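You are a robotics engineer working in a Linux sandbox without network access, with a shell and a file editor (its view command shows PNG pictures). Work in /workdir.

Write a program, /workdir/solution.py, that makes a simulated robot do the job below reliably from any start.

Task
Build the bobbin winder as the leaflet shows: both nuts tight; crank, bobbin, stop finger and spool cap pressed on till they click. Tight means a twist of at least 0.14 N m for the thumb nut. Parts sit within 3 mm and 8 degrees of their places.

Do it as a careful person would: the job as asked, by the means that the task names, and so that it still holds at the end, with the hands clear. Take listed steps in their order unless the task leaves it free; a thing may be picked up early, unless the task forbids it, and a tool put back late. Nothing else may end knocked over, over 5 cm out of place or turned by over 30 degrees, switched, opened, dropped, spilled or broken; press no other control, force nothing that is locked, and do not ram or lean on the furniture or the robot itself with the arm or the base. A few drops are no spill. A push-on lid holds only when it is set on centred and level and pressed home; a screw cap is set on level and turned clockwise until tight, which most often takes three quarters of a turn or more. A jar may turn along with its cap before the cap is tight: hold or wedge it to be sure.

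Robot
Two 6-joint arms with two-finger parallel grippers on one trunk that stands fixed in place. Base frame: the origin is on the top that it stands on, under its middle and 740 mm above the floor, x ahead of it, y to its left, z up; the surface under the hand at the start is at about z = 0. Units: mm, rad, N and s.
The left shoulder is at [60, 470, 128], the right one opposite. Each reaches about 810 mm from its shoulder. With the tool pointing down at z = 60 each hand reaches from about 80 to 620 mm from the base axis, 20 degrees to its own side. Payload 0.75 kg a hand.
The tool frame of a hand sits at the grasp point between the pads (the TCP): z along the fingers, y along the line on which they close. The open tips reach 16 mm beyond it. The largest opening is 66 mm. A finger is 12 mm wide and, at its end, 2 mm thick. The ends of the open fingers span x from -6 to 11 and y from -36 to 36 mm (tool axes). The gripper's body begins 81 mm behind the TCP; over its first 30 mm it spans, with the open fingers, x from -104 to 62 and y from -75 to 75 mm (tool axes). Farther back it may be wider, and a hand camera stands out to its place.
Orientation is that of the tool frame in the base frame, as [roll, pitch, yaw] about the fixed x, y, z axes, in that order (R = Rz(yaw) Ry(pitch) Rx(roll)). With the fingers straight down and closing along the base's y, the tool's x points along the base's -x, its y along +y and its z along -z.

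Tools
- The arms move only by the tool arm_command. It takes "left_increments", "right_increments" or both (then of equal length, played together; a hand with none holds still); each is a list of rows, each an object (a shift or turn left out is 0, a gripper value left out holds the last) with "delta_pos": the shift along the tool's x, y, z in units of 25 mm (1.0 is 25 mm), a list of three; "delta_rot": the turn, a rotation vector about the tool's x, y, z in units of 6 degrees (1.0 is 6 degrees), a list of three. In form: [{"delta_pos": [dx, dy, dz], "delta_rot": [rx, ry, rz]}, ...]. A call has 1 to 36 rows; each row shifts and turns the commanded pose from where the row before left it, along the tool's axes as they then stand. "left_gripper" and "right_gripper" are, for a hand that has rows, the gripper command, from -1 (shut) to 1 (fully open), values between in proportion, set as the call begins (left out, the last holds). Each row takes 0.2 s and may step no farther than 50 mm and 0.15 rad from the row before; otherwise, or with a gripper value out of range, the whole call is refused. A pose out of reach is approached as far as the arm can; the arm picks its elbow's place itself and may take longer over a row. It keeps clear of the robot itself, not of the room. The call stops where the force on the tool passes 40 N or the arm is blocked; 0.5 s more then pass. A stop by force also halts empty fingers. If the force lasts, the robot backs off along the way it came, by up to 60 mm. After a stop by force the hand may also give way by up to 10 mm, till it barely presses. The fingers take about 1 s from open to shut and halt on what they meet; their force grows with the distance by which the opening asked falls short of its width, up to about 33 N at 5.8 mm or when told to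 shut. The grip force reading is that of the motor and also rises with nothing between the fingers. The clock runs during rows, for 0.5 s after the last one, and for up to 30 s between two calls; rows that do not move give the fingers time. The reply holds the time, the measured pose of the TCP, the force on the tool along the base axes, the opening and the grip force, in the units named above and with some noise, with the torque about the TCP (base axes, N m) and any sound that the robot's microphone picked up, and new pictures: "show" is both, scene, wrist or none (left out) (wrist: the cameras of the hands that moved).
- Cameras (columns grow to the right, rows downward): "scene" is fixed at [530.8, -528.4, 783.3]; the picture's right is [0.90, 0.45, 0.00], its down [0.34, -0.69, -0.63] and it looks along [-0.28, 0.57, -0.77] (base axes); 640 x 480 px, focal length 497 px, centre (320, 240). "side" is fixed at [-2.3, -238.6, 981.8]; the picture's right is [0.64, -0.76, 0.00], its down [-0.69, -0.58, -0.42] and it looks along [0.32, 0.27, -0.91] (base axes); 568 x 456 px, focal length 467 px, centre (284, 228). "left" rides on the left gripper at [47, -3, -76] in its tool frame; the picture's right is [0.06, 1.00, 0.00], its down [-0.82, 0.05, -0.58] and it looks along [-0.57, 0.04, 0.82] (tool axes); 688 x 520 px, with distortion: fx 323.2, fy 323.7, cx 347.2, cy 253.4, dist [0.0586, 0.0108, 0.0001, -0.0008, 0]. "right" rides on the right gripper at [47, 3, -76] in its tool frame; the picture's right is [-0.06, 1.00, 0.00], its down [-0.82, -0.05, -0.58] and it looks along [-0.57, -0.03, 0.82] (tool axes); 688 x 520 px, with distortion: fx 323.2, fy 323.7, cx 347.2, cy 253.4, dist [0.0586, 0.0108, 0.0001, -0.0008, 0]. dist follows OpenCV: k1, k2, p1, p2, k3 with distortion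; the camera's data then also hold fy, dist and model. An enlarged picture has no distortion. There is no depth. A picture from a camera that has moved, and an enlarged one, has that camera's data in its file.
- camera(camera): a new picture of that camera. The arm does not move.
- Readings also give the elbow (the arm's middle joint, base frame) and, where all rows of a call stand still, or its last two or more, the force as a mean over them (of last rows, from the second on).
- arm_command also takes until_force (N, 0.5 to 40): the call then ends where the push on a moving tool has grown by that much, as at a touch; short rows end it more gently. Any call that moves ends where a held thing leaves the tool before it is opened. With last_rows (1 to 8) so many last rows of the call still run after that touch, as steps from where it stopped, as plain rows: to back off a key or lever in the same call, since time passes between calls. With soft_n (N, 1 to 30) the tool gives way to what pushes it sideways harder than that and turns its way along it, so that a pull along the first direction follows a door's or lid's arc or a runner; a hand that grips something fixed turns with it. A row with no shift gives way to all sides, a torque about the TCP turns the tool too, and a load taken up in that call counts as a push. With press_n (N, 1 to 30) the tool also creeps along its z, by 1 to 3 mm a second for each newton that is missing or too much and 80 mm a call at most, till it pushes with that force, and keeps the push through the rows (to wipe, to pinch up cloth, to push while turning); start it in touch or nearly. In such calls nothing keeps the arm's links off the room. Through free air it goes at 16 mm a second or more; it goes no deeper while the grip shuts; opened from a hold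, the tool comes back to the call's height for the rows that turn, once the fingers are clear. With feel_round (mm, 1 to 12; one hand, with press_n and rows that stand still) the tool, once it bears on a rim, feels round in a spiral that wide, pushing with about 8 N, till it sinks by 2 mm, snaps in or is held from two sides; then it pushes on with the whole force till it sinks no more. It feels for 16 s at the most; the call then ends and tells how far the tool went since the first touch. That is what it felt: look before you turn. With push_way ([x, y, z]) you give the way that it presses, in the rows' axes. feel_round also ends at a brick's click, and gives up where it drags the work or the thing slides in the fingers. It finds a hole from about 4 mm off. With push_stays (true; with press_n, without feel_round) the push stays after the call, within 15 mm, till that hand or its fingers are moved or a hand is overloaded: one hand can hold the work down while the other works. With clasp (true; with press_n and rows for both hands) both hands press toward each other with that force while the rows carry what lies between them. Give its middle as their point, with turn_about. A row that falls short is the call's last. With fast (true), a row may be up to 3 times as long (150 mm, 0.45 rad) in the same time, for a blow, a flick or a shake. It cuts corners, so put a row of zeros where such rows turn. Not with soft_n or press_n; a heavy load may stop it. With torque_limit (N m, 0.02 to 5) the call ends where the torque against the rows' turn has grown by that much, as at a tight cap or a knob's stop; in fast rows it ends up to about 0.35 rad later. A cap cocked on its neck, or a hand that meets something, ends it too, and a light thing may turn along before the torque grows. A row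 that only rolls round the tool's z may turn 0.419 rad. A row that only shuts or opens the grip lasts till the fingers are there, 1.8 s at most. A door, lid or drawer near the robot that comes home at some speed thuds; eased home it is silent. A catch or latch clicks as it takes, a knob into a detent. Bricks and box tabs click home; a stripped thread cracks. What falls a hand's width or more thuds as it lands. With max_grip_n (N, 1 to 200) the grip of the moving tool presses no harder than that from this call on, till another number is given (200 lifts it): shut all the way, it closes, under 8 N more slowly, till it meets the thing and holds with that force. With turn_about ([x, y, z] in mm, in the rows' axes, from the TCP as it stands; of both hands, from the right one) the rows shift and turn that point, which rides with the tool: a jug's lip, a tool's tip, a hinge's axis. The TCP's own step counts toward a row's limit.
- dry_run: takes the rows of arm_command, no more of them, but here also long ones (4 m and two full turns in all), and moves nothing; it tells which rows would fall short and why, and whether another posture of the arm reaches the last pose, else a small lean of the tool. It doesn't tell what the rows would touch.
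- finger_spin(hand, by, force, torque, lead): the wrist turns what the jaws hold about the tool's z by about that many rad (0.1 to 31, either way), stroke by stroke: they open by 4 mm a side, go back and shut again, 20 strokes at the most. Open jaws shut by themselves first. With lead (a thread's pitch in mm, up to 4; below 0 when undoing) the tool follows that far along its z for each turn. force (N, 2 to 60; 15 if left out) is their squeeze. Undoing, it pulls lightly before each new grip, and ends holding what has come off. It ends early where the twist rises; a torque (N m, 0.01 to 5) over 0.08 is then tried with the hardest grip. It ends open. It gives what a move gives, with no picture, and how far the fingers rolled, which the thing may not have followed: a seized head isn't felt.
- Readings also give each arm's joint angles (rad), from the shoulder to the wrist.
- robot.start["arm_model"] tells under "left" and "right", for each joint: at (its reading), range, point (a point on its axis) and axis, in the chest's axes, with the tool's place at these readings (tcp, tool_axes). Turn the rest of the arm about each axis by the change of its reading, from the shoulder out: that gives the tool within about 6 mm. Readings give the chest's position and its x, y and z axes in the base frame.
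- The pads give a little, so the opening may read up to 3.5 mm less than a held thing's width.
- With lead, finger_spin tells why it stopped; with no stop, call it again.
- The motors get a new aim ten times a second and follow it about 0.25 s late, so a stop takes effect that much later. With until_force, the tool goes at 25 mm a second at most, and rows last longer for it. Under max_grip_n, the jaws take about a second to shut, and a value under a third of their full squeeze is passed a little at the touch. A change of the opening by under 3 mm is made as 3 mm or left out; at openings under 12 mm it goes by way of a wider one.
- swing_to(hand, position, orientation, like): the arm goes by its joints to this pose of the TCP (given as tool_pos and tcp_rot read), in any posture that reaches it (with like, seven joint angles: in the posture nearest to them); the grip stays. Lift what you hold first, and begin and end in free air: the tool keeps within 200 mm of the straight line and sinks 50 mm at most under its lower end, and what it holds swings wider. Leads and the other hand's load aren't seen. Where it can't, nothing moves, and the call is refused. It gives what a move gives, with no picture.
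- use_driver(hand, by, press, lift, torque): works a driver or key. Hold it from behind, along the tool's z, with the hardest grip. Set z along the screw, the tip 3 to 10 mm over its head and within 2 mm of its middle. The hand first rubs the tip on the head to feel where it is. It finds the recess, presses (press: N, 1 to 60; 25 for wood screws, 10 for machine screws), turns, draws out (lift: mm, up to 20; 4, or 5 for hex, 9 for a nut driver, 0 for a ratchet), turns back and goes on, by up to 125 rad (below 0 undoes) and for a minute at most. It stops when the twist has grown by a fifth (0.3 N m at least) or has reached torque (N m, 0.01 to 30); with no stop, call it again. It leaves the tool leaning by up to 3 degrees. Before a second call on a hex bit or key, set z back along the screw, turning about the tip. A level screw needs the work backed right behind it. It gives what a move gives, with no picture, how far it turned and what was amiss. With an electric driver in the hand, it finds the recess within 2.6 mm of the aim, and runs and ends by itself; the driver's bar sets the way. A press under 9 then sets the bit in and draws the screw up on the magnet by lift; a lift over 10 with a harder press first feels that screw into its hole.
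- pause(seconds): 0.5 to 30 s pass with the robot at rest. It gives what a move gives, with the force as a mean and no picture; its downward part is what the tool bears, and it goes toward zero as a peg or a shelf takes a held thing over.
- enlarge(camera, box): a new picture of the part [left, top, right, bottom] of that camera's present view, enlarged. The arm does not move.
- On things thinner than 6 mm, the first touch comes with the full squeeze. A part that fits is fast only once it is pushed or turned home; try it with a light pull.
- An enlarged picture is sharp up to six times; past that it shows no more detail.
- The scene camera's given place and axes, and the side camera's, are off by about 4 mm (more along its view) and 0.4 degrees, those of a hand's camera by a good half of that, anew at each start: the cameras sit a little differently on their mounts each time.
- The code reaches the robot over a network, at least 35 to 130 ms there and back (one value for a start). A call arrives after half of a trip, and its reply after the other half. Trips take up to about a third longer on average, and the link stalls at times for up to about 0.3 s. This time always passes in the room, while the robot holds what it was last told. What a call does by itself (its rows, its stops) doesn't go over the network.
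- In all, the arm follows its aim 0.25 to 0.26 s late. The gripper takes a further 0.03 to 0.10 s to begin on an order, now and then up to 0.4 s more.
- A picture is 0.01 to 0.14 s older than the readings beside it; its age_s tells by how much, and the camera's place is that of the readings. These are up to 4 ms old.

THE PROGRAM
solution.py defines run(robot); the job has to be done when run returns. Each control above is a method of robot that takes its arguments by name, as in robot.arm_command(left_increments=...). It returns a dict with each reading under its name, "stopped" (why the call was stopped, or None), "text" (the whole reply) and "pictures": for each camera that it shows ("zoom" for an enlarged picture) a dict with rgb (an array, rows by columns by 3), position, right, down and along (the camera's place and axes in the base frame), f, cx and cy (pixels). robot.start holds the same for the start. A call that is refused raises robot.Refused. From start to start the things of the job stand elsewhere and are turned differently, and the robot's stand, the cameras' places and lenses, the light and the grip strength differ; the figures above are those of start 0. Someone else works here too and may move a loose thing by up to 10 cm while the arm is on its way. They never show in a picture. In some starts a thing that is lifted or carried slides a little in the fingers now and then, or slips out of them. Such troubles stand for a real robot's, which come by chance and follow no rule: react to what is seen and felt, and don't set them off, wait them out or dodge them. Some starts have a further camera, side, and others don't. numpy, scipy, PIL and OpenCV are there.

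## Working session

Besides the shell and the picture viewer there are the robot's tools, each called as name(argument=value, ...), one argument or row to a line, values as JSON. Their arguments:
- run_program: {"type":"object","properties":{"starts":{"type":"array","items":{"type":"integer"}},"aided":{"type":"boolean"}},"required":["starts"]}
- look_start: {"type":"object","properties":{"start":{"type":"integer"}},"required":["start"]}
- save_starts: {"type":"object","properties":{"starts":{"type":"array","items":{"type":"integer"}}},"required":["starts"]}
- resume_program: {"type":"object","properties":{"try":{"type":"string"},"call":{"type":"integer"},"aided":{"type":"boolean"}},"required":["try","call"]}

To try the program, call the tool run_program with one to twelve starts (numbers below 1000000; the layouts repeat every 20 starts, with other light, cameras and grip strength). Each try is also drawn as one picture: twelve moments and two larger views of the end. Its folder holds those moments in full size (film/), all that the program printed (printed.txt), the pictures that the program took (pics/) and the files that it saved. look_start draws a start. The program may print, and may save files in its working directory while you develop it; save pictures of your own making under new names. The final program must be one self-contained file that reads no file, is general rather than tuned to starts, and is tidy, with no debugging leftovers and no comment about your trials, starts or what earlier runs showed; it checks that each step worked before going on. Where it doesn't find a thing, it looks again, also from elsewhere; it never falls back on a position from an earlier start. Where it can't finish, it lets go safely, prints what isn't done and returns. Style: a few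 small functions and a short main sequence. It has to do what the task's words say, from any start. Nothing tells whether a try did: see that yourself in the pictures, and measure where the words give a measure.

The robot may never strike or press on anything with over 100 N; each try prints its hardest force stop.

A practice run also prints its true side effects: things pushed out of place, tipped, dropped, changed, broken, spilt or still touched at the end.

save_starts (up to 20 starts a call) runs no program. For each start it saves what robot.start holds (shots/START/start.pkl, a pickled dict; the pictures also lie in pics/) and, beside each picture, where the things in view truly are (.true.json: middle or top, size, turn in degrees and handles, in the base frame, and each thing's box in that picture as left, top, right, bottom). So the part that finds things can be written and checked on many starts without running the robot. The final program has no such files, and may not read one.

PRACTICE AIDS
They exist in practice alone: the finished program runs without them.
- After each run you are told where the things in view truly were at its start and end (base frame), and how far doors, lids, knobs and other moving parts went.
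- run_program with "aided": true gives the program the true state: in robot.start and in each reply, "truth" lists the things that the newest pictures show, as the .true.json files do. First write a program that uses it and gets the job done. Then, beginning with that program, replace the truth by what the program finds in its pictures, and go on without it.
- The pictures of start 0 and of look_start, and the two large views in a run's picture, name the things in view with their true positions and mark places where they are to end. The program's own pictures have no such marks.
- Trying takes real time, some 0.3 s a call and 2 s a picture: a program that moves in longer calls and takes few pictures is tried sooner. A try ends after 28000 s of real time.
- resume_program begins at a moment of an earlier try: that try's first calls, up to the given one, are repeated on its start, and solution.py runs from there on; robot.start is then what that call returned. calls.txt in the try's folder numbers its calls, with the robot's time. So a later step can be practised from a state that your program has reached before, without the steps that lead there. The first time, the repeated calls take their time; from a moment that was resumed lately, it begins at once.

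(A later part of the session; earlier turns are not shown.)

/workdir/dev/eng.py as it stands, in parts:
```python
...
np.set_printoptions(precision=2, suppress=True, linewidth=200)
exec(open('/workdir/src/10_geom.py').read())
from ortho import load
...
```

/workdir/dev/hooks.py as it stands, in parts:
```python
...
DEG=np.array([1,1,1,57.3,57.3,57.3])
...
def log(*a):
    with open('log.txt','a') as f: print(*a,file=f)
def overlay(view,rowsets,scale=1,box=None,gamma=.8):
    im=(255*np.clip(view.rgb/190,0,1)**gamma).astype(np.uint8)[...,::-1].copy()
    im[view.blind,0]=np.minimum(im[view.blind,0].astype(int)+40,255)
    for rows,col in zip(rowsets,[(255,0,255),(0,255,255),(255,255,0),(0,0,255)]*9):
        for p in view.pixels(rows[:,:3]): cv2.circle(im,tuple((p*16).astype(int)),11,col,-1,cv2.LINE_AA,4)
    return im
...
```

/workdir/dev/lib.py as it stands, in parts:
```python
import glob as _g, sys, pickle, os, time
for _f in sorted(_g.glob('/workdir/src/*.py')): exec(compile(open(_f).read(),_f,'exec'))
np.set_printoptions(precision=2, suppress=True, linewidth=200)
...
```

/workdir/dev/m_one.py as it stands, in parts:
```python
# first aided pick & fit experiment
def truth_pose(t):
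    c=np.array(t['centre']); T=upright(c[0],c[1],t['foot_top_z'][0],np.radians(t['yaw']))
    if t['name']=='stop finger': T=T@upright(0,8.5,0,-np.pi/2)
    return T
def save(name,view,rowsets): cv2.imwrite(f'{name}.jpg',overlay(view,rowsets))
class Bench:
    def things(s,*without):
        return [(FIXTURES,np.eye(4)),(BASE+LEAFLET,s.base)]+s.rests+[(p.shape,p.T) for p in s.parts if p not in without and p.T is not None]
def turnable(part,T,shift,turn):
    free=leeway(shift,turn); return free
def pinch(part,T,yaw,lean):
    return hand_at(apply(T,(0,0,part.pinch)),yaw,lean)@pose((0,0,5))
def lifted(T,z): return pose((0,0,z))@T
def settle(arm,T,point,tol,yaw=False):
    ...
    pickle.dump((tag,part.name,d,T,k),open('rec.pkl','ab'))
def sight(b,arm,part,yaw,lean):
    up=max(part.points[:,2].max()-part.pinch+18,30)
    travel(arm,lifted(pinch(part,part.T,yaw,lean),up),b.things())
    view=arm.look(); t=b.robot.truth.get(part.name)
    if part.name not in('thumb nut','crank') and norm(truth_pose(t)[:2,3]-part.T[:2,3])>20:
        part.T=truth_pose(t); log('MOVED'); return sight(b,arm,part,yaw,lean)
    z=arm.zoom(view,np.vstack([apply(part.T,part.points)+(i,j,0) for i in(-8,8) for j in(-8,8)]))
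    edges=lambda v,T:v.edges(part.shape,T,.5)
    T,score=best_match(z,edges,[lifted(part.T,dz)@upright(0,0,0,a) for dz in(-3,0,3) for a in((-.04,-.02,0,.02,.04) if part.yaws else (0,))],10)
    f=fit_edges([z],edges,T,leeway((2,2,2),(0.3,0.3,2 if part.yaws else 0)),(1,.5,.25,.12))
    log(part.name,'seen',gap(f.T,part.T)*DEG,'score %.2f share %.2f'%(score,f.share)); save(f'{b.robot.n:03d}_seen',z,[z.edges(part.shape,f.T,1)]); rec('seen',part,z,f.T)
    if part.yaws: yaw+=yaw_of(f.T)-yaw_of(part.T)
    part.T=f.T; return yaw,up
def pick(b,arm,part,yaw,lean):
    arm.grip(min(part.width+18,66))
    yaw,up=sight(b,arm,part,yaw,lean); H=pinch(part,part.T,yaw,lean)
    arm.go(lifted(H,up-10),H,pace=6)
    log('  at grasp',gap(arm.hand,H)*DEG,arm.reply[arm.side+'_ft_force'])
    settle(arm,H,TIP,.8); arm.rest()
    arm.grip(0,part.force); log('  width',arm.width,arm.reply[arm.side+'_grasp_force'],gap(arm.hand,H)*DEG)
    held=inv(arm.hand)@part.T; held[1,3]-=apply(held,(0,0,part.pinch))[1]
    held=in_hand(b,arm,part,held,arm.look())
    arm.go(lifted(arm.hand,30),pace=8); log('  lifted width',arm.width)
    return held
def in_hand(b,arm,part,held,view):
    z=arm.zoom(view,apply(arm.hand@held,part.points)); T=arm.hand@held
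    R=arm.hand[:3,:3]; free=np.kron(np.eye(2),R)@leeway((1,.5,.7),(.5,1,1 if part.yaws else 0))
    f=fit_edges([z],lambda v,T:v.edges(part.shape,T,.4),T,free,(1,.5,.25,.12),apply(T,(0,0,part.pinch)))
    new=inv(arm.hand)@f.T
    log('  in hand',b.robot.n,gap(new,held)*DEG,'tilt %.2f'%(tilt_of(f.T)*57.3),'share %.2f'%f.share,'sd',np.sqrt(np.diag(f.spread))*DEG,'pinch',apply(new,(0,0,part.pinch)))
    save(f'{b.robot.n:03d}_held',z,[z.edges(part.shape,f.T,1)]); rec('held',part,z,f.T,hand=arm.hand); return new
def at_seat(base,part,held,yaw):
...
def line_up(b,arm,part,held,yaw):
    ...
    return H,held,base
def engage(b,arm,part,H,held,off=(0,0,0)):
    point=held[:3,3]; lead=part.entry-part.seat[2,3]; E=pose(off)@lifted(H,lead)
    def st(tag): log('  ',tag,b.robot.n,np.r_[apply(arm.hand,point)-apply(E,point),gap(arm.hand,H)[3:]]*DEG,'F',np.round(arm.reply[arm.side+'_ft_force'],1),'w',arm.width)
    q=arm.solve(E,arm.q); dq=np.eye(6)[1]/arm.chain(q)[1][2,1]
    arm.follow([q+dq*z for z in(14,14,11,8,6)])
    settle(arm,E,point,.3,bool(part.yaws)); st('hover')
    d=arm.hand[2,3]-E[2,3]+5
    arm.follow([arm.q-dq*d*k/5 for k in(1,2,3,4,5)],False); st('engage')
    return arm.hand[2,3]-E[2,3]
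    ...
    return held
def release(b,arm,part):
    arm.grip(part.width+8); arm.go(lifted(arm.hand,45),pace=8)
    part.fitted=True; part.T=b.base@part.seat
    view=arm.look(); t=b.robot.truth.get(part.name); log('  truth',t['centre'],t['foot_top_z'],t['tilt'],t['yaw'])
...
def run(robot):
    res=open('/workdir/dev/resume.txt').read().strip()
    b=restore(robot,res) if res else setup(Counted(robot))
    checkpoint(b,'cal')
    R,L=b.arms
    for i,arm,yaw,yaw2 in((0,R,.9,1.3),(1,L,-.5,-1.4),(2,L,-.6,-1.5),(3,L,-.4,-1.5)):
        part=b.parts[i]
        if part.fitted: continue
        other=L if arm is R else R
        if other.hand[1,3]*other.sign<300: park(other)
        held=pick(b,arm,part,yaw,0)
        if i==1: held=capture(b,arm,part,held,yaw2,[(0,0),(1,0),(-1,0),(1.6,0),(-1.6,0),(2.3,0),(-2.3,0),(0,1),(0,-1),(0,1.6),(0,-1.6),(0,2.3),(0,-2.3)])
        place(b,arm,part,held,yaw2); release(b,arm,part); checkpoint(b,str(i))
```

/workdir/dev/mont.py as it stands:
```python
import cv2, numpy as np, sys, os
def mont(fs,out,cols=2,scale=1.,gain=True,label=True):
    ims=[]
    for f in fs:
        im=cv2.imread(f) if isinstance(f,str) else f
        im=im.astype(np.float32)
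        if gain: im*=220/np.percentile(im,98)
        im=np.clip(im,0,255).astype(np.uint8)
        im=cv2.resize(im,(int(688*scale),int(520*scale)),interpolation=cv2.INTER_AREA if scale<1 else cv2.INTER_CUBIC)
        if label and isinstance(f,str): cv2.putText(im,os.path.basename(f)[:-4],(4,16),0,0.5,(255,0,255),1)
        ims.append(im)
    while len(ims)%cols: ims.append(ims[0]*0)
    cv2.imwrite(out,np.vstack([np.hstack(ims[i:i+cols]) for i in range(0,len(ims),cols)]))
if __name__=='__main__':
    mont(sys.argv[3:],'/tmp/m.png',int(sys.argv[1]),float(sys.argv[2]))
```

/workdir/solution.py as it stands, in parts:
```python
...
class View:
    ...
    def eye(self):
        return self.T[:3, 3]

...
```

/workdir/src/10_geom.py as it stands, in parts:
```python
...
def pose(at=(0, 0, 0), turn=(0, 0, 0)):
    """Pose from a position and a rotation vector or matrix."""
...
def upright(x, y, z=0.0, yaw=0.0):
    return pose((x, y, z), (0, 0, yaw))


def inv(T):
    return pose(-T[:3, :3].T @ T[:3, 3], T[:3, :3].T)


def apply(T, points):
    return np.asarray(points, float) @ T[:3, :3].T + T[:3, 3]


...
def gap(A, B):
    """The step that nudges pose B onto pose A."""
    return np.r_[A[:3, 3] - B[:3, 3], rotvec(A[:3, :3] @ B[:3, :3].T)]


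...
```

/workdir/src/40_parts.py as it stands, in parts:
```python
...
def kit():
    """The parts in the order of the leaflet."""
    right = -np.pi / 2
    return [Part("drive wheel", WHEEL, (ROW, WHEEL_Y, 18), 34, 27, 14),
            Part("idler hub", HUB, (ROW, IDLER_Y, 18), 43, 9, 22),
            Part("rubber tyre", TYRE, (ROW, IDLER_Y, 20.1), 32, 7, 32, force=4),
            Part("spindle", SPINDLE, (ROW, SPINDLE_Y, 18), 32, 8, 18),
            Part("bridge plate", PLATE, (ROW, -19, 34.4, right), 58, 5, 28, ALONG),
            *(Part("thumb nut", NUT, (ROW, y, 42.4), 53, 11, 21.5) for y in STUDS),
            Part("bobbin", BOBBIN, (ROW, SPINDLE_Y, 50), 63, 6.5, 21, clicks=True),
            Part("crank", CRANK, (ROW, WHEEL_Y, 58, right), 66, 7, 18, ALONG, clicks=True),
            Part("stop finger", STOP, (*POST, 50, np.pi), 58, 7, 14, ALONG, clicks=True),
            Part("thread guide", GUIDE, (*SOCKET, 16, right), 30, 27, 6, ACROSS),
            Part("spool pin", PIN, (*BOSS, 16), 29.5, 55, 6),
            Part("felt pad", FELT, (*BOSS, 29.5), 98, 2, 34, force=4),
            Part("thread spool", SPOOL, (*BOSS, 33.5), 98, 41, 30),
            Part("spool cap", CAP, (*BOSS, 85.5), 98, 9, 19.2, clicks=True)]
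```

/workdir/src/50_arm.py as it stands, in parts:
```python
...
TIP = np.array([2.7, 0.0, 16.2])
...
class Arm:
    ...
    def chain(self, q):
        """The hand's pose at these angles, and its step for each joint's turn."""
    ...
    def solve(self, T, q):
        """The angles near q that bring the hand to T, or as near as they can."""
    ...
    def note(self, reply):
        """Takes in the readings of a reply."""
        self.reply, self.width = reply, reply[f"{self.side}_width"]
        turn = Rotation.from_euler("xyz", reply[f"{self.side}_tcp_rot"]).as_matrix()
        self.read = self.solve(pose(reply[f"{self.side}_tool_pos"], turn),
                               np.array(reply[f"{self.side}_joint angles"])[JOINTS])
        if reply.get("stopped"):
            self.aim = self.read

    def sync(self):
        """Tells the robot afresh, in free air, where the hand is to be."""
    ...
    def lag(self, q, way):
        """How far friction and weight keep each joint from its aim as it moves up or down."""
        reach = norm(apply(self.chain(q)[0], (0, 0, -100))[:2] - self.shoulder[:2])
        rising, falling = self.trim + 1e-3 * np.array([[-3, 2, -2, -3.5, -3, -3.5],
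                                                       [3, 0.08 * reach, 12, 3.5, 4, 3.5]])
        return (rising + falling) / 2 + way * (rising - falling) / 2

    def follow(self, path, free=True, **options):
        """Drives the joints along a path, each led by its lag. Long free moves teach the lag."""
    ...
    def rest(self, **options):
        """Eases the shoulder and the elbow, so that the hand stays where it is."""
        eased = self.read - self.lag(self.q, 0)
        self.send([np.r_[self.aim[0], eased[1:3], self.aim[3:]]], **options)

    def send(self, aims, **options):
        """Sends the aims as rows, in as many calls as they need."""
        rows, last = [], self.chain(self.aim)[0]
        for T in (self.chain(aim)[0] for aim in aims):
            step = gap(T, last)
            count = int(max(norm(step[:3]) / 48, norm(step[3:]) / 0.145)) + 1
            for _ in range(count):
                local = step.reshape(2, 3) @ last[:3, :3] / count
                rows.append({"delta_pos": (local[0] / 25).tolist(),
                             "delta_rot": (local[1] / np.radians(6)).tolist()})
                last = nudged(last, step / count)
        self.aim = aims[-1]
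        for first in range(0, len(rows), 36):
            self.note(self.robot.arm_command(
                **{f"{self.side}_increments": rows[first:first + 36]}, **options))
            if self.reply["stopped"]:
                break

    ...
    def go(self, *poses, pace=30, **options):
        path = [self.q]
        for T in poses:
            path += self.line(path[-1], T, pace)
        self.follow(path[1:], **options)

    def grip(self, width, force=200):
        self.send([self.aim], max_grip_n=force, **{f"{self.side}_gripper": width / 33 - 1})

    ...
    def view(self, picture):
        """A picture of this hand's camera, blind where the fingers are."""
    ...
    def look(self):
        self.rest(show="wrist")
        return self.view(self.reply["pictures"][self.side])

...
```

```bash
cd /workdir && cat > dev/build.py <<'E'
"""python3 dev/build.py [devmain.py ...]: concatenates src (+ hooks + dev mains) into solution.py; lines ending in #dev are dropped from the final build"""
import glob,sys,re
s=''.join(open(f).read() for f in sorted(glob.glob('/workdir/src/*.py')))
if sys.argv[1:]: s+='\n'+open('/workdir/dev/hooks.py').read()+''.join('\n'+open(f).read() for f in sys.argv[1:])
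else: s=re.sub(r'.*#dev\n','',s)
compile(s,'solution.py','exec'); open('/workdir/solution.py','w').write(s); print(len(s.split('\n')),'lines')
E
cat >> dev/hooks.py <<'E'
def save(name,view,rowsets): cv2.imwrite(f'{name}.jpg',overlay(view,rowsets))
def rec(tag,name,view,T,**k):
    d=dict(view.__dict__); d['rgb']=d['rgb'].astype(np.float16); d['grains']={}
    pickle.dump((tag,name,d,T,k),open('rec.pkl','ab'))
def truth_pose(t):
    c=np.array(t['centre']); T=upright(c[0],c[1],t['foot_top_z'][0],np.radians(t['yaw']))
    if t['name']=='stop finger': T=T@upright(0,8.5,0,-np.pi/2)
    if t['name']=='crank': T=upright(*c[:2],0,np.radians(t['yaw']))@(pose((-15.5,14.5,9),(np.pi/2,0,0)) if t['tilt']>45 else pose((-15.5,0,0)))
    return T
E
python3 - <<'E'
def sub(p,a,b,n=1):
    s=open(p).read(); assert s.count(a)>=1,(p,a); open(p,'w').write(s.replace(a,b) if n==0 else s.replace(a,b,n))
sub('src/10_geom.py','def inv(T):','''def lifted(T, height):
    return pose((0, 0, height)) @ T


def inv(T):''')
sub('src/50_arm.py','''    def send(self''','''    def hover(self, T, point, height, tolerance):
        """Comes to rest at a height from which the shoulder alone brings a point of the hand to
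        its place at T. The joints stick and slip, so each is run up anew till it stops right."""
        q = self.solve(T, self.q)
        arc = np.eye(6)[1] / self.chain(q)[1][2, 1]
        self.follow([q + arc * (height + above) for above in (8, 8, 5, 2, 0)])
        self.rest()
        runs, tried = np.array([0.011, 0, 0, 0, 0.024, 0.014]), np.zeros(6, bool)
        for _ in range(12):
            hand, slope = self.chain(self.q)
            slope[:3] += np.cross(slope[3:].T, hand[:3, :3] @ point).T
            slope = slope[[0, 1, 2, 5]] * [[1], [1], [1], [50]] * [1, 1, 0, 0, 1, 1]
            step = np.linalg.pinv(slope) @ np.r_[apply(T, point) - apply(hand, point), 50 * gap(T, hand)[5]]
            off = (norm(slope * step, axis=0) > tolerance) & (runs > 0)
            log('      hover z %.1f' % (hand[2, 3] - T[2, 3]), (norm(slope, axis=0) * step)[[0, 4, 5]])  #dev
            if not off.any():
                return
            aim = np.where(tried, self.aim + 0.6 * step, self.read + step - self.lag(self.q, 1))
            aim, tried = np.where(off, aim, self.aim), tried | off
            self.send([aim - share * runs * off for share in (1, 1, 0.5, 0.2, 0)])

    def sink(self, z, slack=0.8, firmest=5):
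        """Lowers the hand by the shoulder alone to a height, and tells whether it got there.
        Where something holds it up, its aim goes at most firmest mm beyond it."""
        arc = np.eye(6)[1] / self.chain(self.q)[1][2, 1]
        beyond = 0
        while self.hand[2, 3] > z + slack and beyond < firmest:
            was = self.hand[2, 3]
            step = min(was - z + beyond, firmest + 3 - 1.5 * min(beyond, 2))
            start = np.where(arc, self.read - self.lag(self.q, 1), self.aim)
            self.send([start - arc * step * share for share in (0.2, 0.5, 0.8, 1, 1)])
            beyond = max(step - (was - self.hand[2, 3]), beyond + 0.5 * (was - self.hand[2, 3] < 0.5))
            log('      sink left %.1f beyond %.1f' % (self.hand[2, 3] - z, beyond), self.force)  #dev
        return self.hand[2, 3] <= z + slack

    def send(self''')
sub('src/50_arm.py','''        turn = Rotation.from_euler("xyz", reply''','''        self.force = np.array(reply[f"{self.side}_ft_force"])
        turn = Rotation.from_euler("xyz", reply''')
sub('src/40_parts.py','18), 43, 9, 22)','18), 43, 10, 22)')
sub('src/40_parts.py','20.1), 32, 7, 32','20.1), 32, 7.5, 32')
sub('src/40_parts.py','63, 6.5, 21','63, 5.5, 21')
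sub('src/40_parts.py','98, 9, 19.2','98, 10, 19.2')
sub('src/40_parts.py','58, 5, 28','58, 4, 28')

s=open('dev/m_one.py').read()
def cut(a,b,new):
    global s
    i=s.index(a); j=s.index(b,i); s=s[:i]+new+s[j:]
cut('def truth_pose','class Bench','')
cut('def turnable','def pinch','')
cut('def lifted','def sight','')
s=s.replace("rec('seen',part,","rec('seen',part.name,").replace("rec('held',part,","rec('held',part.name,")
cut('def pick','def in_hand','''def pick(b,arm,part,yaw,lean):
  for k in range(3):
    arm.grip(min(part.width+18,66))
    yaw,up=sight(b,arm,part,yaw,lean); H=pinch(part,part.T,yaw,lean)
    arm.go(lifted(H,max(up-15,14)),pace=8); arm.hover(H,TIP,6,.9); arm.sink(H[2,3],firmest=3); arm.rest()
    log('  at grasp',gap(arm.hand,H)*DEG,arm.force)
    arm.grip(0,part.force); log('  width',arm.width,arm.reply[arm.side+'_grasp_force'],gap(arm.hand,H)*DEG)
    held=inv(arm.hand)@part.T; held[1,3]-=apply(held,(0,0,part.pinch))[1]
    held=in_hand(b,arm,part,held,arm.look())
    arm.go(lifted(arm.hand,35),pace=8); log('  lifted width',arm.width)
    if arm.width>part.width-4: return held
    arm.sync()
''')
cut('def engage','def release','''def engage(b,arm,part,H,held,off=(0,0,0),feel=True):
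    point=held[:3,3]; lead=part.entry-part.seat[2,3]; E=pose(off)@lifted(H,lead)
    def st(tag): log('  ',tag,b.robot.n,np.r_[apply(arm.hand,point)-apply(lifted(H,lead),point),gap(arm.hand,H)[3:]]*DEG,'F',arm.force,'w',arm.width)
    arm.hover(E,point,5,.45); st('hover')
    ok=arm.sink(E[2,3]-4,1.8); st('engage')
    if not ok and feel:
        arm.send([arm.aim],press_n=6,feel_round=4); st('felt'); log('    ',[l for l in arm.reply['text'].split('\\n') if not l.startswith(('left','right','chest'))])
        ok=arm.hand[2,3]<E[2,3]-2.2
    return ok
def place(b,arm,part,held,yaw):
    H,held,base=line_up(b,arm,part,held,yaw); point=held[:3,3]
    if engage(b,arm,part,H,held):
        arm.go(lifted(H,-3),pace=4,free=False); log('   down',np.r_[apply(arm.hand,point)-apply(H,point),gap(arm.hand,H)[3:]]*DEG,arm.force)
    return H,held
def capture(b,arm,part,held,yaw,offs):
    for o in offs:
        H,held,base=line_up(b,arm,part,held,yaw); lead=part.entry-part.seat[2,3]
        z=engage(b,arm,part,H,held,(*o,0)); log('CAPTURE',part.name,o,z)
        arm.go(lifted(arm.hand,30),pace=5,free=False); arm.sync()
    return held
''')
s=s.replace("[(0,0),(1,0),(-1,0),(1.6,0),(-1.6,0),(2.3,0),(-2.3,0),(0,1),(0,-1),(0,1.6),(0,-1.6),(0,2.3),(0,-2.3)]","[(0,0),(2,0),(-2,0),(0,2),(0,-2),(2.5,2.5),(-2.5,-2.5)]")
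open('dev/m_one.py','w').write(s)
E
echo /workdir/runs/019_start0/cp_cal.pkl > dev/resume.txt; python3 dev/build.py dev/m_one.py
```

```text
1016 lines
```

resume_program(
  try="019_start0",
  call=34,
  aided=true,
)

```text
start 0: the program ran to its end; ended at 463 s after 259 calls; force stops 0; side effects: none; picture: runs/020_start0/film.png
truly, at the start (base frame, mm): drive wheel middle [409.0, -213.0, 24.0], turned -56.0 degrees; idler hub middle [338.0, 364.0, 7.0], turned 83.0 degrees; rubber tyre middle [362.0, 229.0, 5.0], turned -157.0 degrees; spindle middle [430.0, 352.0, 23.0], turned 24.0 degrees; bridge plate middle [338.0, -53.0, 16.0], turned -100.0 degrees; spool pin middle [296.0, 150.0, 49.0], turned -89.0 degrees; felt pad middle [294.0, 254.0, 20.0], turned -89.0 degrees; thread spool middle [203.0, 394.0, 26.0], turned -97.0 degrees; thread guide middle [295.0, 202.0, 32.0], turned -89.0 degrees; thumb nut middle [481.0, -251.0, 7.0], turned 100.0 degrees; thumb nut middle [266.0, -340.0, 7.0], turned 145.0 degrees; crank middle [185.0, -277.0, 8.0], turned 6.0 degrees; bobbin middle [325.0, 68.0, 6.0], turned 76.0 degrees; stop finger middle [277.0, -193.0, 6.0], turned -72.0 degrees; spool cap middle [59.0, -181.0, 6.0], turned -130.0 degrees; pin rest middle [295.0, 202.0, 13.0], turned -89.0 degrees
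truly, at the end (base frame, mm): drive wheel middle [206.0, -65.0, 42.0], turned -27.0 degrees; idler hub middle [206.0, -22.0, 25.0], turned 26.0 degrees; rubber tyre middle [206.0, -22.0, 26.0], turned 150.0 degrees; spindle middle [206.0, 4.0, 41.0], turned -39.0 degrees; bridge plate middle [338.0, -53.0, 16.0], turned -100.0 degrees; spool pin middle [296.0, 150.0, 49.0], turned -89.0 degrees; felt pad middle [294.0, 254.0, 20.0], turned -89.0 degrees; thread spool middle [203.0, 394.0, 26.0], turned -97.0 degrees; thread guide middle [295.0, 202.0, 32.0], turned -89.0 degrees; thumb nut middle [481.0, -251.0, 7.0], turned 100.0 degrees; thumb nut middle [266.0, -340.0, 7.0], turned 145.0 degrees; crank middle [185.0, -277.0, 8.0], turned 6.0 degrees; bobbin middle [325.0, 68.0, 6.0], turned 76.0 degrees; stop finger middle [277.0, -193.0, 6.0], turned -72.0 degrees; spool cap middle [59.0, -181.0, 6.0], turned -130.0 degrees; winder base middle [220.0, -20.0, 29.0], turned -90.0 degrees
```

```bash
cd /workdir && cat runs/020*/log.txt | grep -v "^      " | cut -c1-330 | sed 's/sd \[[^]]*\]//'; grep -c "hover z" runs/020*/log.txt
```

```text
CHECKPOINT cal 34 clock 75.0
drive wheel seen [ 3.84  4.47 -1.71  0.12  0.12 -0.  ] score 0.85 share 0.80
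  at grasp [-0.19 -0.57  0.05  0.31 -0.11  0.03] [ 1.   0.9 -0.2]
  width 12.6 33.1 [-0.31 -0.49  0.14  0.47 -0.09  0.09]
  in hand 46 [ 0.28 -0.11  0.11  0.03  0.03  0.  ] tilt 0.17 share 0.83  pinch [ 2.48 -0.1  11.43]
   call 47 arm_command | clock: 91.0 / right joints allow a turn about the tool's z of: [3.316, -2.793] / stopped in row 6 (right hand): the held thing left the tool; the commanded pose is now the measured one
  lifted width 0.0
drive wheel seen [-0.06 -1.27  0.05  0.04  0.01  0.  ] score 0.88 share 0.81
  at grasp [-0.53  0.92 -2.71 -0.22  0.11 -0.16] [-3.2 -2.7 -0.8]
  width 12.9 32.5 [-0.12  0.74 -2.59 -0.29  0.03 -0.16]
  in hand 62 [ 0.34 -0.13  0.29 -0.02  0.12 -0.  ] tilt 0.19 share 0.84  pinch [ 3.45 -0.14  8.92]
  lifted width 12.9
  in hand 66 [ 1.36 -0.31 -0.8   0.17  1.95  0.  ] tilt 1.67 share 0.71  pinch [ 3.89 -0.37  8.13]
  base 67 [ 0.48  0.81 -0.66  0.27 -0.33  0.07] share 0.80 
   hover 71 [-0.04  0.33  3.37  0.49 -0.51  0.14] F [-0.7 -2.1 -2.4] w 12.9
   engage 73 [-1.33 -0.36 -6.63 -0.52 -0.12  0.04] F [-1.2 -5.9 -0.3] w 12.9
   down [-0.72  0.13  0.76 -0.16  0.1   0.01] [ 0.7  3.6 17.7]
  truth [206.0, -65.0, 42.0] [18.0, 66.0] 0 -27.0
CHECKPOINT 0 77 clock 128.8
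idler hub seen [ 0.31  1.95 -1.74 -0.3  -0.71 -0.  ] score 0.82 share 0.72
  at grasp [-0.91 -0.88  0.1   0.16  0.58  0.33] [-4.5  1.2 -1.3]
  width 20.4 32.6 [ 0.57 -1.21  0.78  0.    0.27  0.38]
  in hand 91 [-0.52  0.05  0.94 -0.03 -0.58 -0.  ] tilt 1.31 share 0.78  pinch [ 3.31  0.04 12.94]
  lifted width 20.4
  in hand 95 [ 0.02  0.01 -0.18 -0.01 -0.17 -0.  ] tilt 0.43 share 0.84  pinch [ 3.36  0.04 12.76]
  base 96 [-0.76 -0.19 -0.09 -0.35 -0.11 -0.05] share 0.74 
   hover 103 [ 0.13 -1.41  6.11 -0.42 -0.14  0.36] F [ 0.3 -0.9 -1.4] w 20.4
   engage 105 [-1.07 -0.02 -2.28  0.75  0.18  0.26] F [-2.6 10.4  2.1] w 20.4
CAPTURE idler hub (0, 0) True
  in hand 110 [ 0.01  0.   -0.01 -0.02 -0.02 -0.  ] tilt 0.32 share 0.84  pinch [ 3.37  0.04 12.75]
  base 111 [-0.47 -0.46 -0.17 -0.39 -0.06 -0.09] share 0.75 
   hover 114 [ 2.45 -0.27  4.14 -0.62  0.03  0.04] F [-0.3 -0.3 -1.6] w 20.4
   engage 117 [ 2.55 -0.36 -1.22 -0.14  0.23  0.22] F [-2.3  8.9  5.1] w 20.4
   call 118 arm_command | clock: 192.1 / left joints allow a turn about the tool's z of: [2.793, -3.142] / the left tool went since the first touch: [-3.2, -0.5, -25.4] / stopped in row 1 (left hand): it sank and bears again, or is held from two sides; the commanded pose is now the measured one
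   felt 118 [ -0.25  -0.56 -26.58   0.43  -0.29   0.41] F [ 2.4 -2.9  3.3] w 20.4
     ['clock: 192.1', 'the left tool went since the first touch: [-3.2, -0.5, -25.4]', 'stopped in row 1 (left hand): it sank and bears again, or is held from two sides; the commanded pose is now the measured one']
CAPTURE idler hub (2, 0) True
  in hand 123 [-0.06  0.01 -0.44  0.11 -1.13  0.  ] tilt 1.41 share 0.85  pinch [ 3.5   0.07 12.32]
  base 124 [-0.67 -0.33 -0.15 -0.34 -0.08 -0.07] share 0.76 
   hover 133 [-1.45 -0.33  5.19 -0.83 -0.03 -0.12] F [-0.7  1.8 -1.2] w 20.4
   engage 137 [-2.04  0.49 -1.34 -0.06  0.22 -0.11] F [-1.1  5.9  8.3] w 20.4
   call 138 arm_command | clock: 222.5 / left joints allow a turn about the tool's z of: [2.793, -3.142] / the left tool went since the first touch: [1.8, -1.1, -25.0] / stopped in row 1 (left hand): it sank and bears again, or is held from two sides; the commanded pose is now the measured one
   felt 138 [ -0.03  -0.66 -26.41   0.02   0.04   0.08] F [ 0.1  1.7 -0.3] w 20.4
     ['clock: 222.5', 'the left tool went since the first touch: [1.8, -1.1, -25.0]', 'stopped in row 1 (left hand): it sank and bears again, or is held from two sides; the commanded pose is now the measured one']
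CAPTURE idler hub (-2, 0) True
  in hand 143 [-0.02 -0.   -0.15  0.02 -0.47 -0.  ] tilt 0.56 share 0.85  pinch [ 3.57  0.07 12.17]
  base 144 [-0.73 -0.35  0.12 -0.3  -0.09 -0.06] share 0.75 
   hover 151 [-0.07  1.34  4.76 -0.22 -0.44 -0.48] F [ 0.5 -1.1 -1.2] w 20.4
   engage 154 [-1.    2.71 -1.46  0.65 -0.07 -0.46] F [ 0.7 -1.   9.7] w 20.4
   call 155 arm_command | clock: 251.3 / left joints allow a turn about the tool's z of: [2.793, -3.142] / the left tool went since the first touch: [0.9, -2.8, -25.3] / stopped in row 1 (left hand): it sank and bears again, or is held from two sides; the commanded pose is now the measured one
   felt 155 [  0.12  -0.21 -26.77   0.74   0.04  -0.59] F [ 1.2 -6.6  2.3] w 20.4
     ['clock: 251.3', 'the left tool went since the first touch: [0.9, -2.8, -25.3]', 'stopped in row 1 (left hand): it sank and bears again, or is held from two sides; the commanded pose is now the measured one']
CAPTURE idler hub (0, 2) True
  in hand 160 [-0.2   0.   -0.31 -0.04 -1.76 -0.  ] tilt 1.93 share 0.86  pinch [ 3.68  0.07 11.89]
  base 161 [-0.59 -0.3  -0.05 -0.36 -0.13 -0.07] share 0.75 
   hover 176 [-0.53 -3.6   4.04 -0.77  0.26  0.21] F [ 1.9 -8.5  0.4] w 20.4
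   engage 177 [-0.04 -0.2  -5.17  0.5   0.36  0.2 ] F [-2.6 10.  -0.5] w 20.4
CAPTURE idler hub (0, -2) True
  in hand 182 [ 0.    0.   -0.07 -0.03 -0.18  0.  ] tilt 0.30 share 0.86  pinch [ 3.71  0.07 11.83]
  base 183 [-0.45 -0.24 -0.08 -0.37 -0.11 -0.06] share 0.75 
   hover 188 [ 3.12  1.84  5.27 -0.63 -0.33 -0.25] F [ 1.3 -4.1  0. ] w 20.4
   engage 191 [ 1.78  2.3  -1.05  0.04 -0.16 -0.42] F [-3.  11.2  5.4] w 20.4
   call 192 arm_command | clock: 312.4 / left joints allow a turn about the tool's z of: [2.793, -3.142] / the left tool went since the first touch: [-2.2, -2.1, -25.2] / stopped in row 1 (left hand): it sank and bears again, or is held from two sides; the commanded pose is now the measured one
   felt 192 [ -0.09  -0.14 -26.3   -0.62  -0.57  -0.48] F [ 2.4 -5.   3.5] w 20.4
     ['clock: 312.4', 'the left tool went since the first touch: [-2.2, -2.1, -25.2]', 'stopped in row 1 (left hand): it sank and bears again, or is held from two sides; the commanded pose is now the measured one']
CAPTURE idler hub (2.5, 2.5) True
  in hand 197 [-0.41 -0.01 -0.29  0.04 -1.11  0.  ] tilt 1.47 share 0.87  pinch [ 3.49  0.07 11.55]
  base 198 [-0.73 -0.56  0.3  -0.07  0.    0.11] share 0.66 
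   hover 203 [-2.47 -2.69  3.89 -0.61  0.27  0.04] F [ 3.7 -9.4  0.8] w 20.4
   engage 207 [-3.75 -2.25 -1.82  0.27  0.53 -0.04] F [-3.6 10.2  6.9] w 20.4
   felt 208 [-12.25  -5.35  -1.78   0.16   0.04  -0.9 ] F [  4.6 -15.3  11.1] w 20.4
     ['clock: 345.0', 'the left tool went since the first touch: [-8.8, -3.1, -0.3]']
CAPTURE idler hub (-2.5, -2.5) False
  in hand 213 [ 0.2   0.03 -0.29 -0.17  0.93  0.  ] tilt 0.87 share 0.86  pinch [ 3.52  0.07 11.25]
  base 214 [-0.64 -0.1  -0.   -0.26 -0.12 -0.01] share 0.75 
   hover 222 [-0.19 -0.34  3.79 -0.41 -0.34 -0.23] F [ 0.6 -1.  -1.6] w 20.4
   engage 224 [-0.45  0.4  -2.24  0.21 -0.18 -0.23] F [-0.6  2.   4.8] w 20.4
   down [-0.2  -0.51 -1.19 -0.35  0.28  0.26] [ 0.6 -4.9 10.7]
  truth [206.0, -21.0, 25.0] [18.0, 32.0] 0 26.0
CHECKPOINT 1 228 clock 372.2
rubber tyre seen [-0.79  2.13  0.02 -0.1  -0.22 -0.  ] score 0.82 share 0.70
  at grasp [-0.94  0.43  0.58 -0.12  0.3   0.6 ] [-0.9  0.5 -2. ]
  width 31.1 3.0 [-0.64  0.11  0.79 -0.21  0.08  0.71]
  in hand 244 [-0.33  0.01  0.34  0.1  -0.34  0.  ] tilt 0.48 share 0.73  pinch [ 1.83  0.02 12.32]
  lifted width 31.1
  in hand 248 [-0.02 -0.01  0.05  0.02 -0.04 -0.  ] tilt 0.48 share 0.79  pinch [ 1.81  0.01 12.37]
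  base 249 [-0.82 -0.17 -0.13 -0.31 -0.13 -0.06] share 0.77 
   hover 255 [ 0.64 -0.75  3.04 -0.4  -0.52  0.01] F [ 2.1 -0.3 -0.4] w 31.1
   engage 257 [-0.35  1.11 -5.    0.55 -0.22  0.  ] F [-2.3  9.9  0.2] w 31.1
   down [-0.4   0.06  0.66 -0.27  0.15  0.04] [ 0.3 -2.2  8.5]
  truth [205.0, -21.0, 29.0] [22.0, 37.0] 9 150.0
CHECKPOINT 2 261 clock 418.4
spindle seen [-0.29  3.16 -1.98 -0.05  0.01  0.  ] score 0.54 share 0.74
  at grasp [-0.51  0.02  0.22  0.06 -0.29 -0.57] [ 3.3 -1.3 -1. ]
  width 16.6 33.7 [-0.51 -0.08  0.32  0.06 -0.29 -0.57]
  in hand 274 [-0.16  0.07 -0.11  0.16  0.17  0.  ] tilt 0.29 share 0.82  pinch [ 2.13  0.09 11.4 ]
  lifted width 16.6
  in hand 278 [ 0.02  0.01 -0.1  -0.1  -0.1  -0.  ] tilt 0.23 share 0.83  pinch [ 2.17  0.09 11.29]
  base 279 [-0.74 -0.33 -0.31 -0.22 -0.08 -0.07] share 0.73 
   hover 286 [ 0.36 -0.29  4.36 -0.68 -0.47  0.1 ] F [ 0.8 -2.3 -0.2] w 16.6
   engage 289 [-0.01 -0.41 -5.59  0.11 -0.29 -0.09] F [-0.7  2.1  1.5] w 16.6
   down [-0.26 -0.85 -0.56 -0.15  0.07 -0.05] [ 0.8 -3.8 13. ]
  truth [206.0, 4.0, 41.0] [18.0, 63.0] 0 -39.0
CHECKPOINT 3 293 clock 463.2
65
```

```bash
cd /workdir && ls runs/020*/pics | tail -30 | tr '\n' ' '; grep -n "" runs/020*/calls.txt | sed -n 255,263p; grep -A12 "engage 257" runs/020*/log.txt | cut -c1-150; grep -B12 "engage 257" runs/020*/log.txt | cut -c1-150
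```

```text
271_zoom.json 271_zoom.png 283_left.json 283_left.png 284_zoom.json 284_zoom.png 287_left.json 287_left.png 288_zoom.json 288_zoom.png 289_zoom.json 289_zoom.png 302_left.json 302_left.png 305_left.json 305_left.png 306_zoom.json 306_zoom.png 315_left.json 315_left.png 316_zoom.json 316_zoom.png 319_left.json 319_left.png 320_zoom.json 320_zoom.png 321_zoom.json 321_zoom.png 336_left.json 336_left.png 255:255 410.3 s arm_command
256:256 411.8 s arm_command
257:257 413.4 s arm_command
258:258 414.8 s arm_command
259:259 415.7 s arm_command
260:260 417.7 s arm_command
261:261 418.4 s arm_command
262:262 419.2 s arm_command
263:263 424.1 s arm_command
   engage 257 [-0.35  1.11 -5.    0.55 -0.22  0.  ] F [-2.3  9.9  0.2] w 31.1
   down [-0.4   0.06  0.66 -0.27  0.15  0.04] [ 0.3 -2.2  8.5]
  truth [205.0, -21.0, 29.0] [22.0, 37.0] 9 150.0
CHECKPOINT 2 261 clock 418.4
spindle seen [-0.29  3.16 -1.98 -0.05  0.01  0.  ] score 0.54 share 0.74
      hover z 4.4 [-0.15 -0.8   0.47]
      sink left 0.8 beyond 0.8 [-3.1  0.2  1.6]
      sink left 0.2 beyond 1.0 [-1.3  1.   4.5]
  at grasp [-0.51  0.02  0.22  0.06 -0.29 -0.57] [ 3.3 -1.3 -1. ]
  width 16.6 33.7 [-0.51 -0.08  0.32  0.06 -0.29 -0.57]
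  in hand 274 [-0.16  0.07 -0.11  0.16  0.17  0.  ] tilt 0.29 share 0.82 sd [0.11 0.06 0.25 0.13 0.21 0.  ] pinch [ 2.13  0.09 11.4 ]
  lifted width 16.6
  in hand 278 [ 0.02  0.01 -0.1  -0.1  -0.1  -0.  ] tilt 0.23 share 0.83 sd [0.05 0.11 0.24 0.21 0.12 0.  ] pinch [ 2.17  0.09 11.29]
  width 31.1 3.0 [-0.64  0.11  0.79 -0.21  0.08  0.71]
  in hand 244 [-0.33  0.01  0.34  0.1  -0.34  0.  ] tilt 0.48 share 0.73 sd [0.06 0.04 0.15 0.3  0.29 0.  ] pinch [ 1.83  0.02 12.32]
  lifted width 31.1
  in hand 248 [-0.02 -0.01  0.05  0.02 -0.04 -0.  ] tilt 0.48 share 0.79 sd [0.03 0.06 0.14 0.28 0.29 0.01] pinch [ 1.81  0.01 12.37]
  base 249 [-0.82 -0.17 -0.13 -0.31 -0.13 -0.06] share 0.77 sd [0.04 0.05 0.09 0.09 0.12 0.05]
      hover z 2.5 [ 1.45 -0.04 -0.22]
      hover z 2.6 [-0.76 -0.71 -0.08]
      hover z 3.1 [-0.79  1.11 -0.03]
      hover z 3.1 [0.4  0.35 0.03]
   hover 255 [ 0.64 -0.75  3.04 -0.4  -0.52  0.01] F [ 2.1 -0.3 -0.4] w 31.1
      sink left 2.0 beyond 2.0 [0.1 2.  4. ]
      sink left -1.0 beyond 2.0 [-2.3  9.9  0.2]
   engage 257 [-0.35  1.11 -5.    0.55 -0.22  0.  ] F [-2.3  9.9  0.2] w 31.1
```

```bash
cd /workdir && python3 dev/mont.py 3 0.9 runs/020*/249_base.jpg runs/020*/pics/302_left.png runs/020*/279_base.jpg runs/020*/066_held.jpg runs/020*/095_held.jpg runs/020*/pics/336_left.png
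```

```text
(no output)
```

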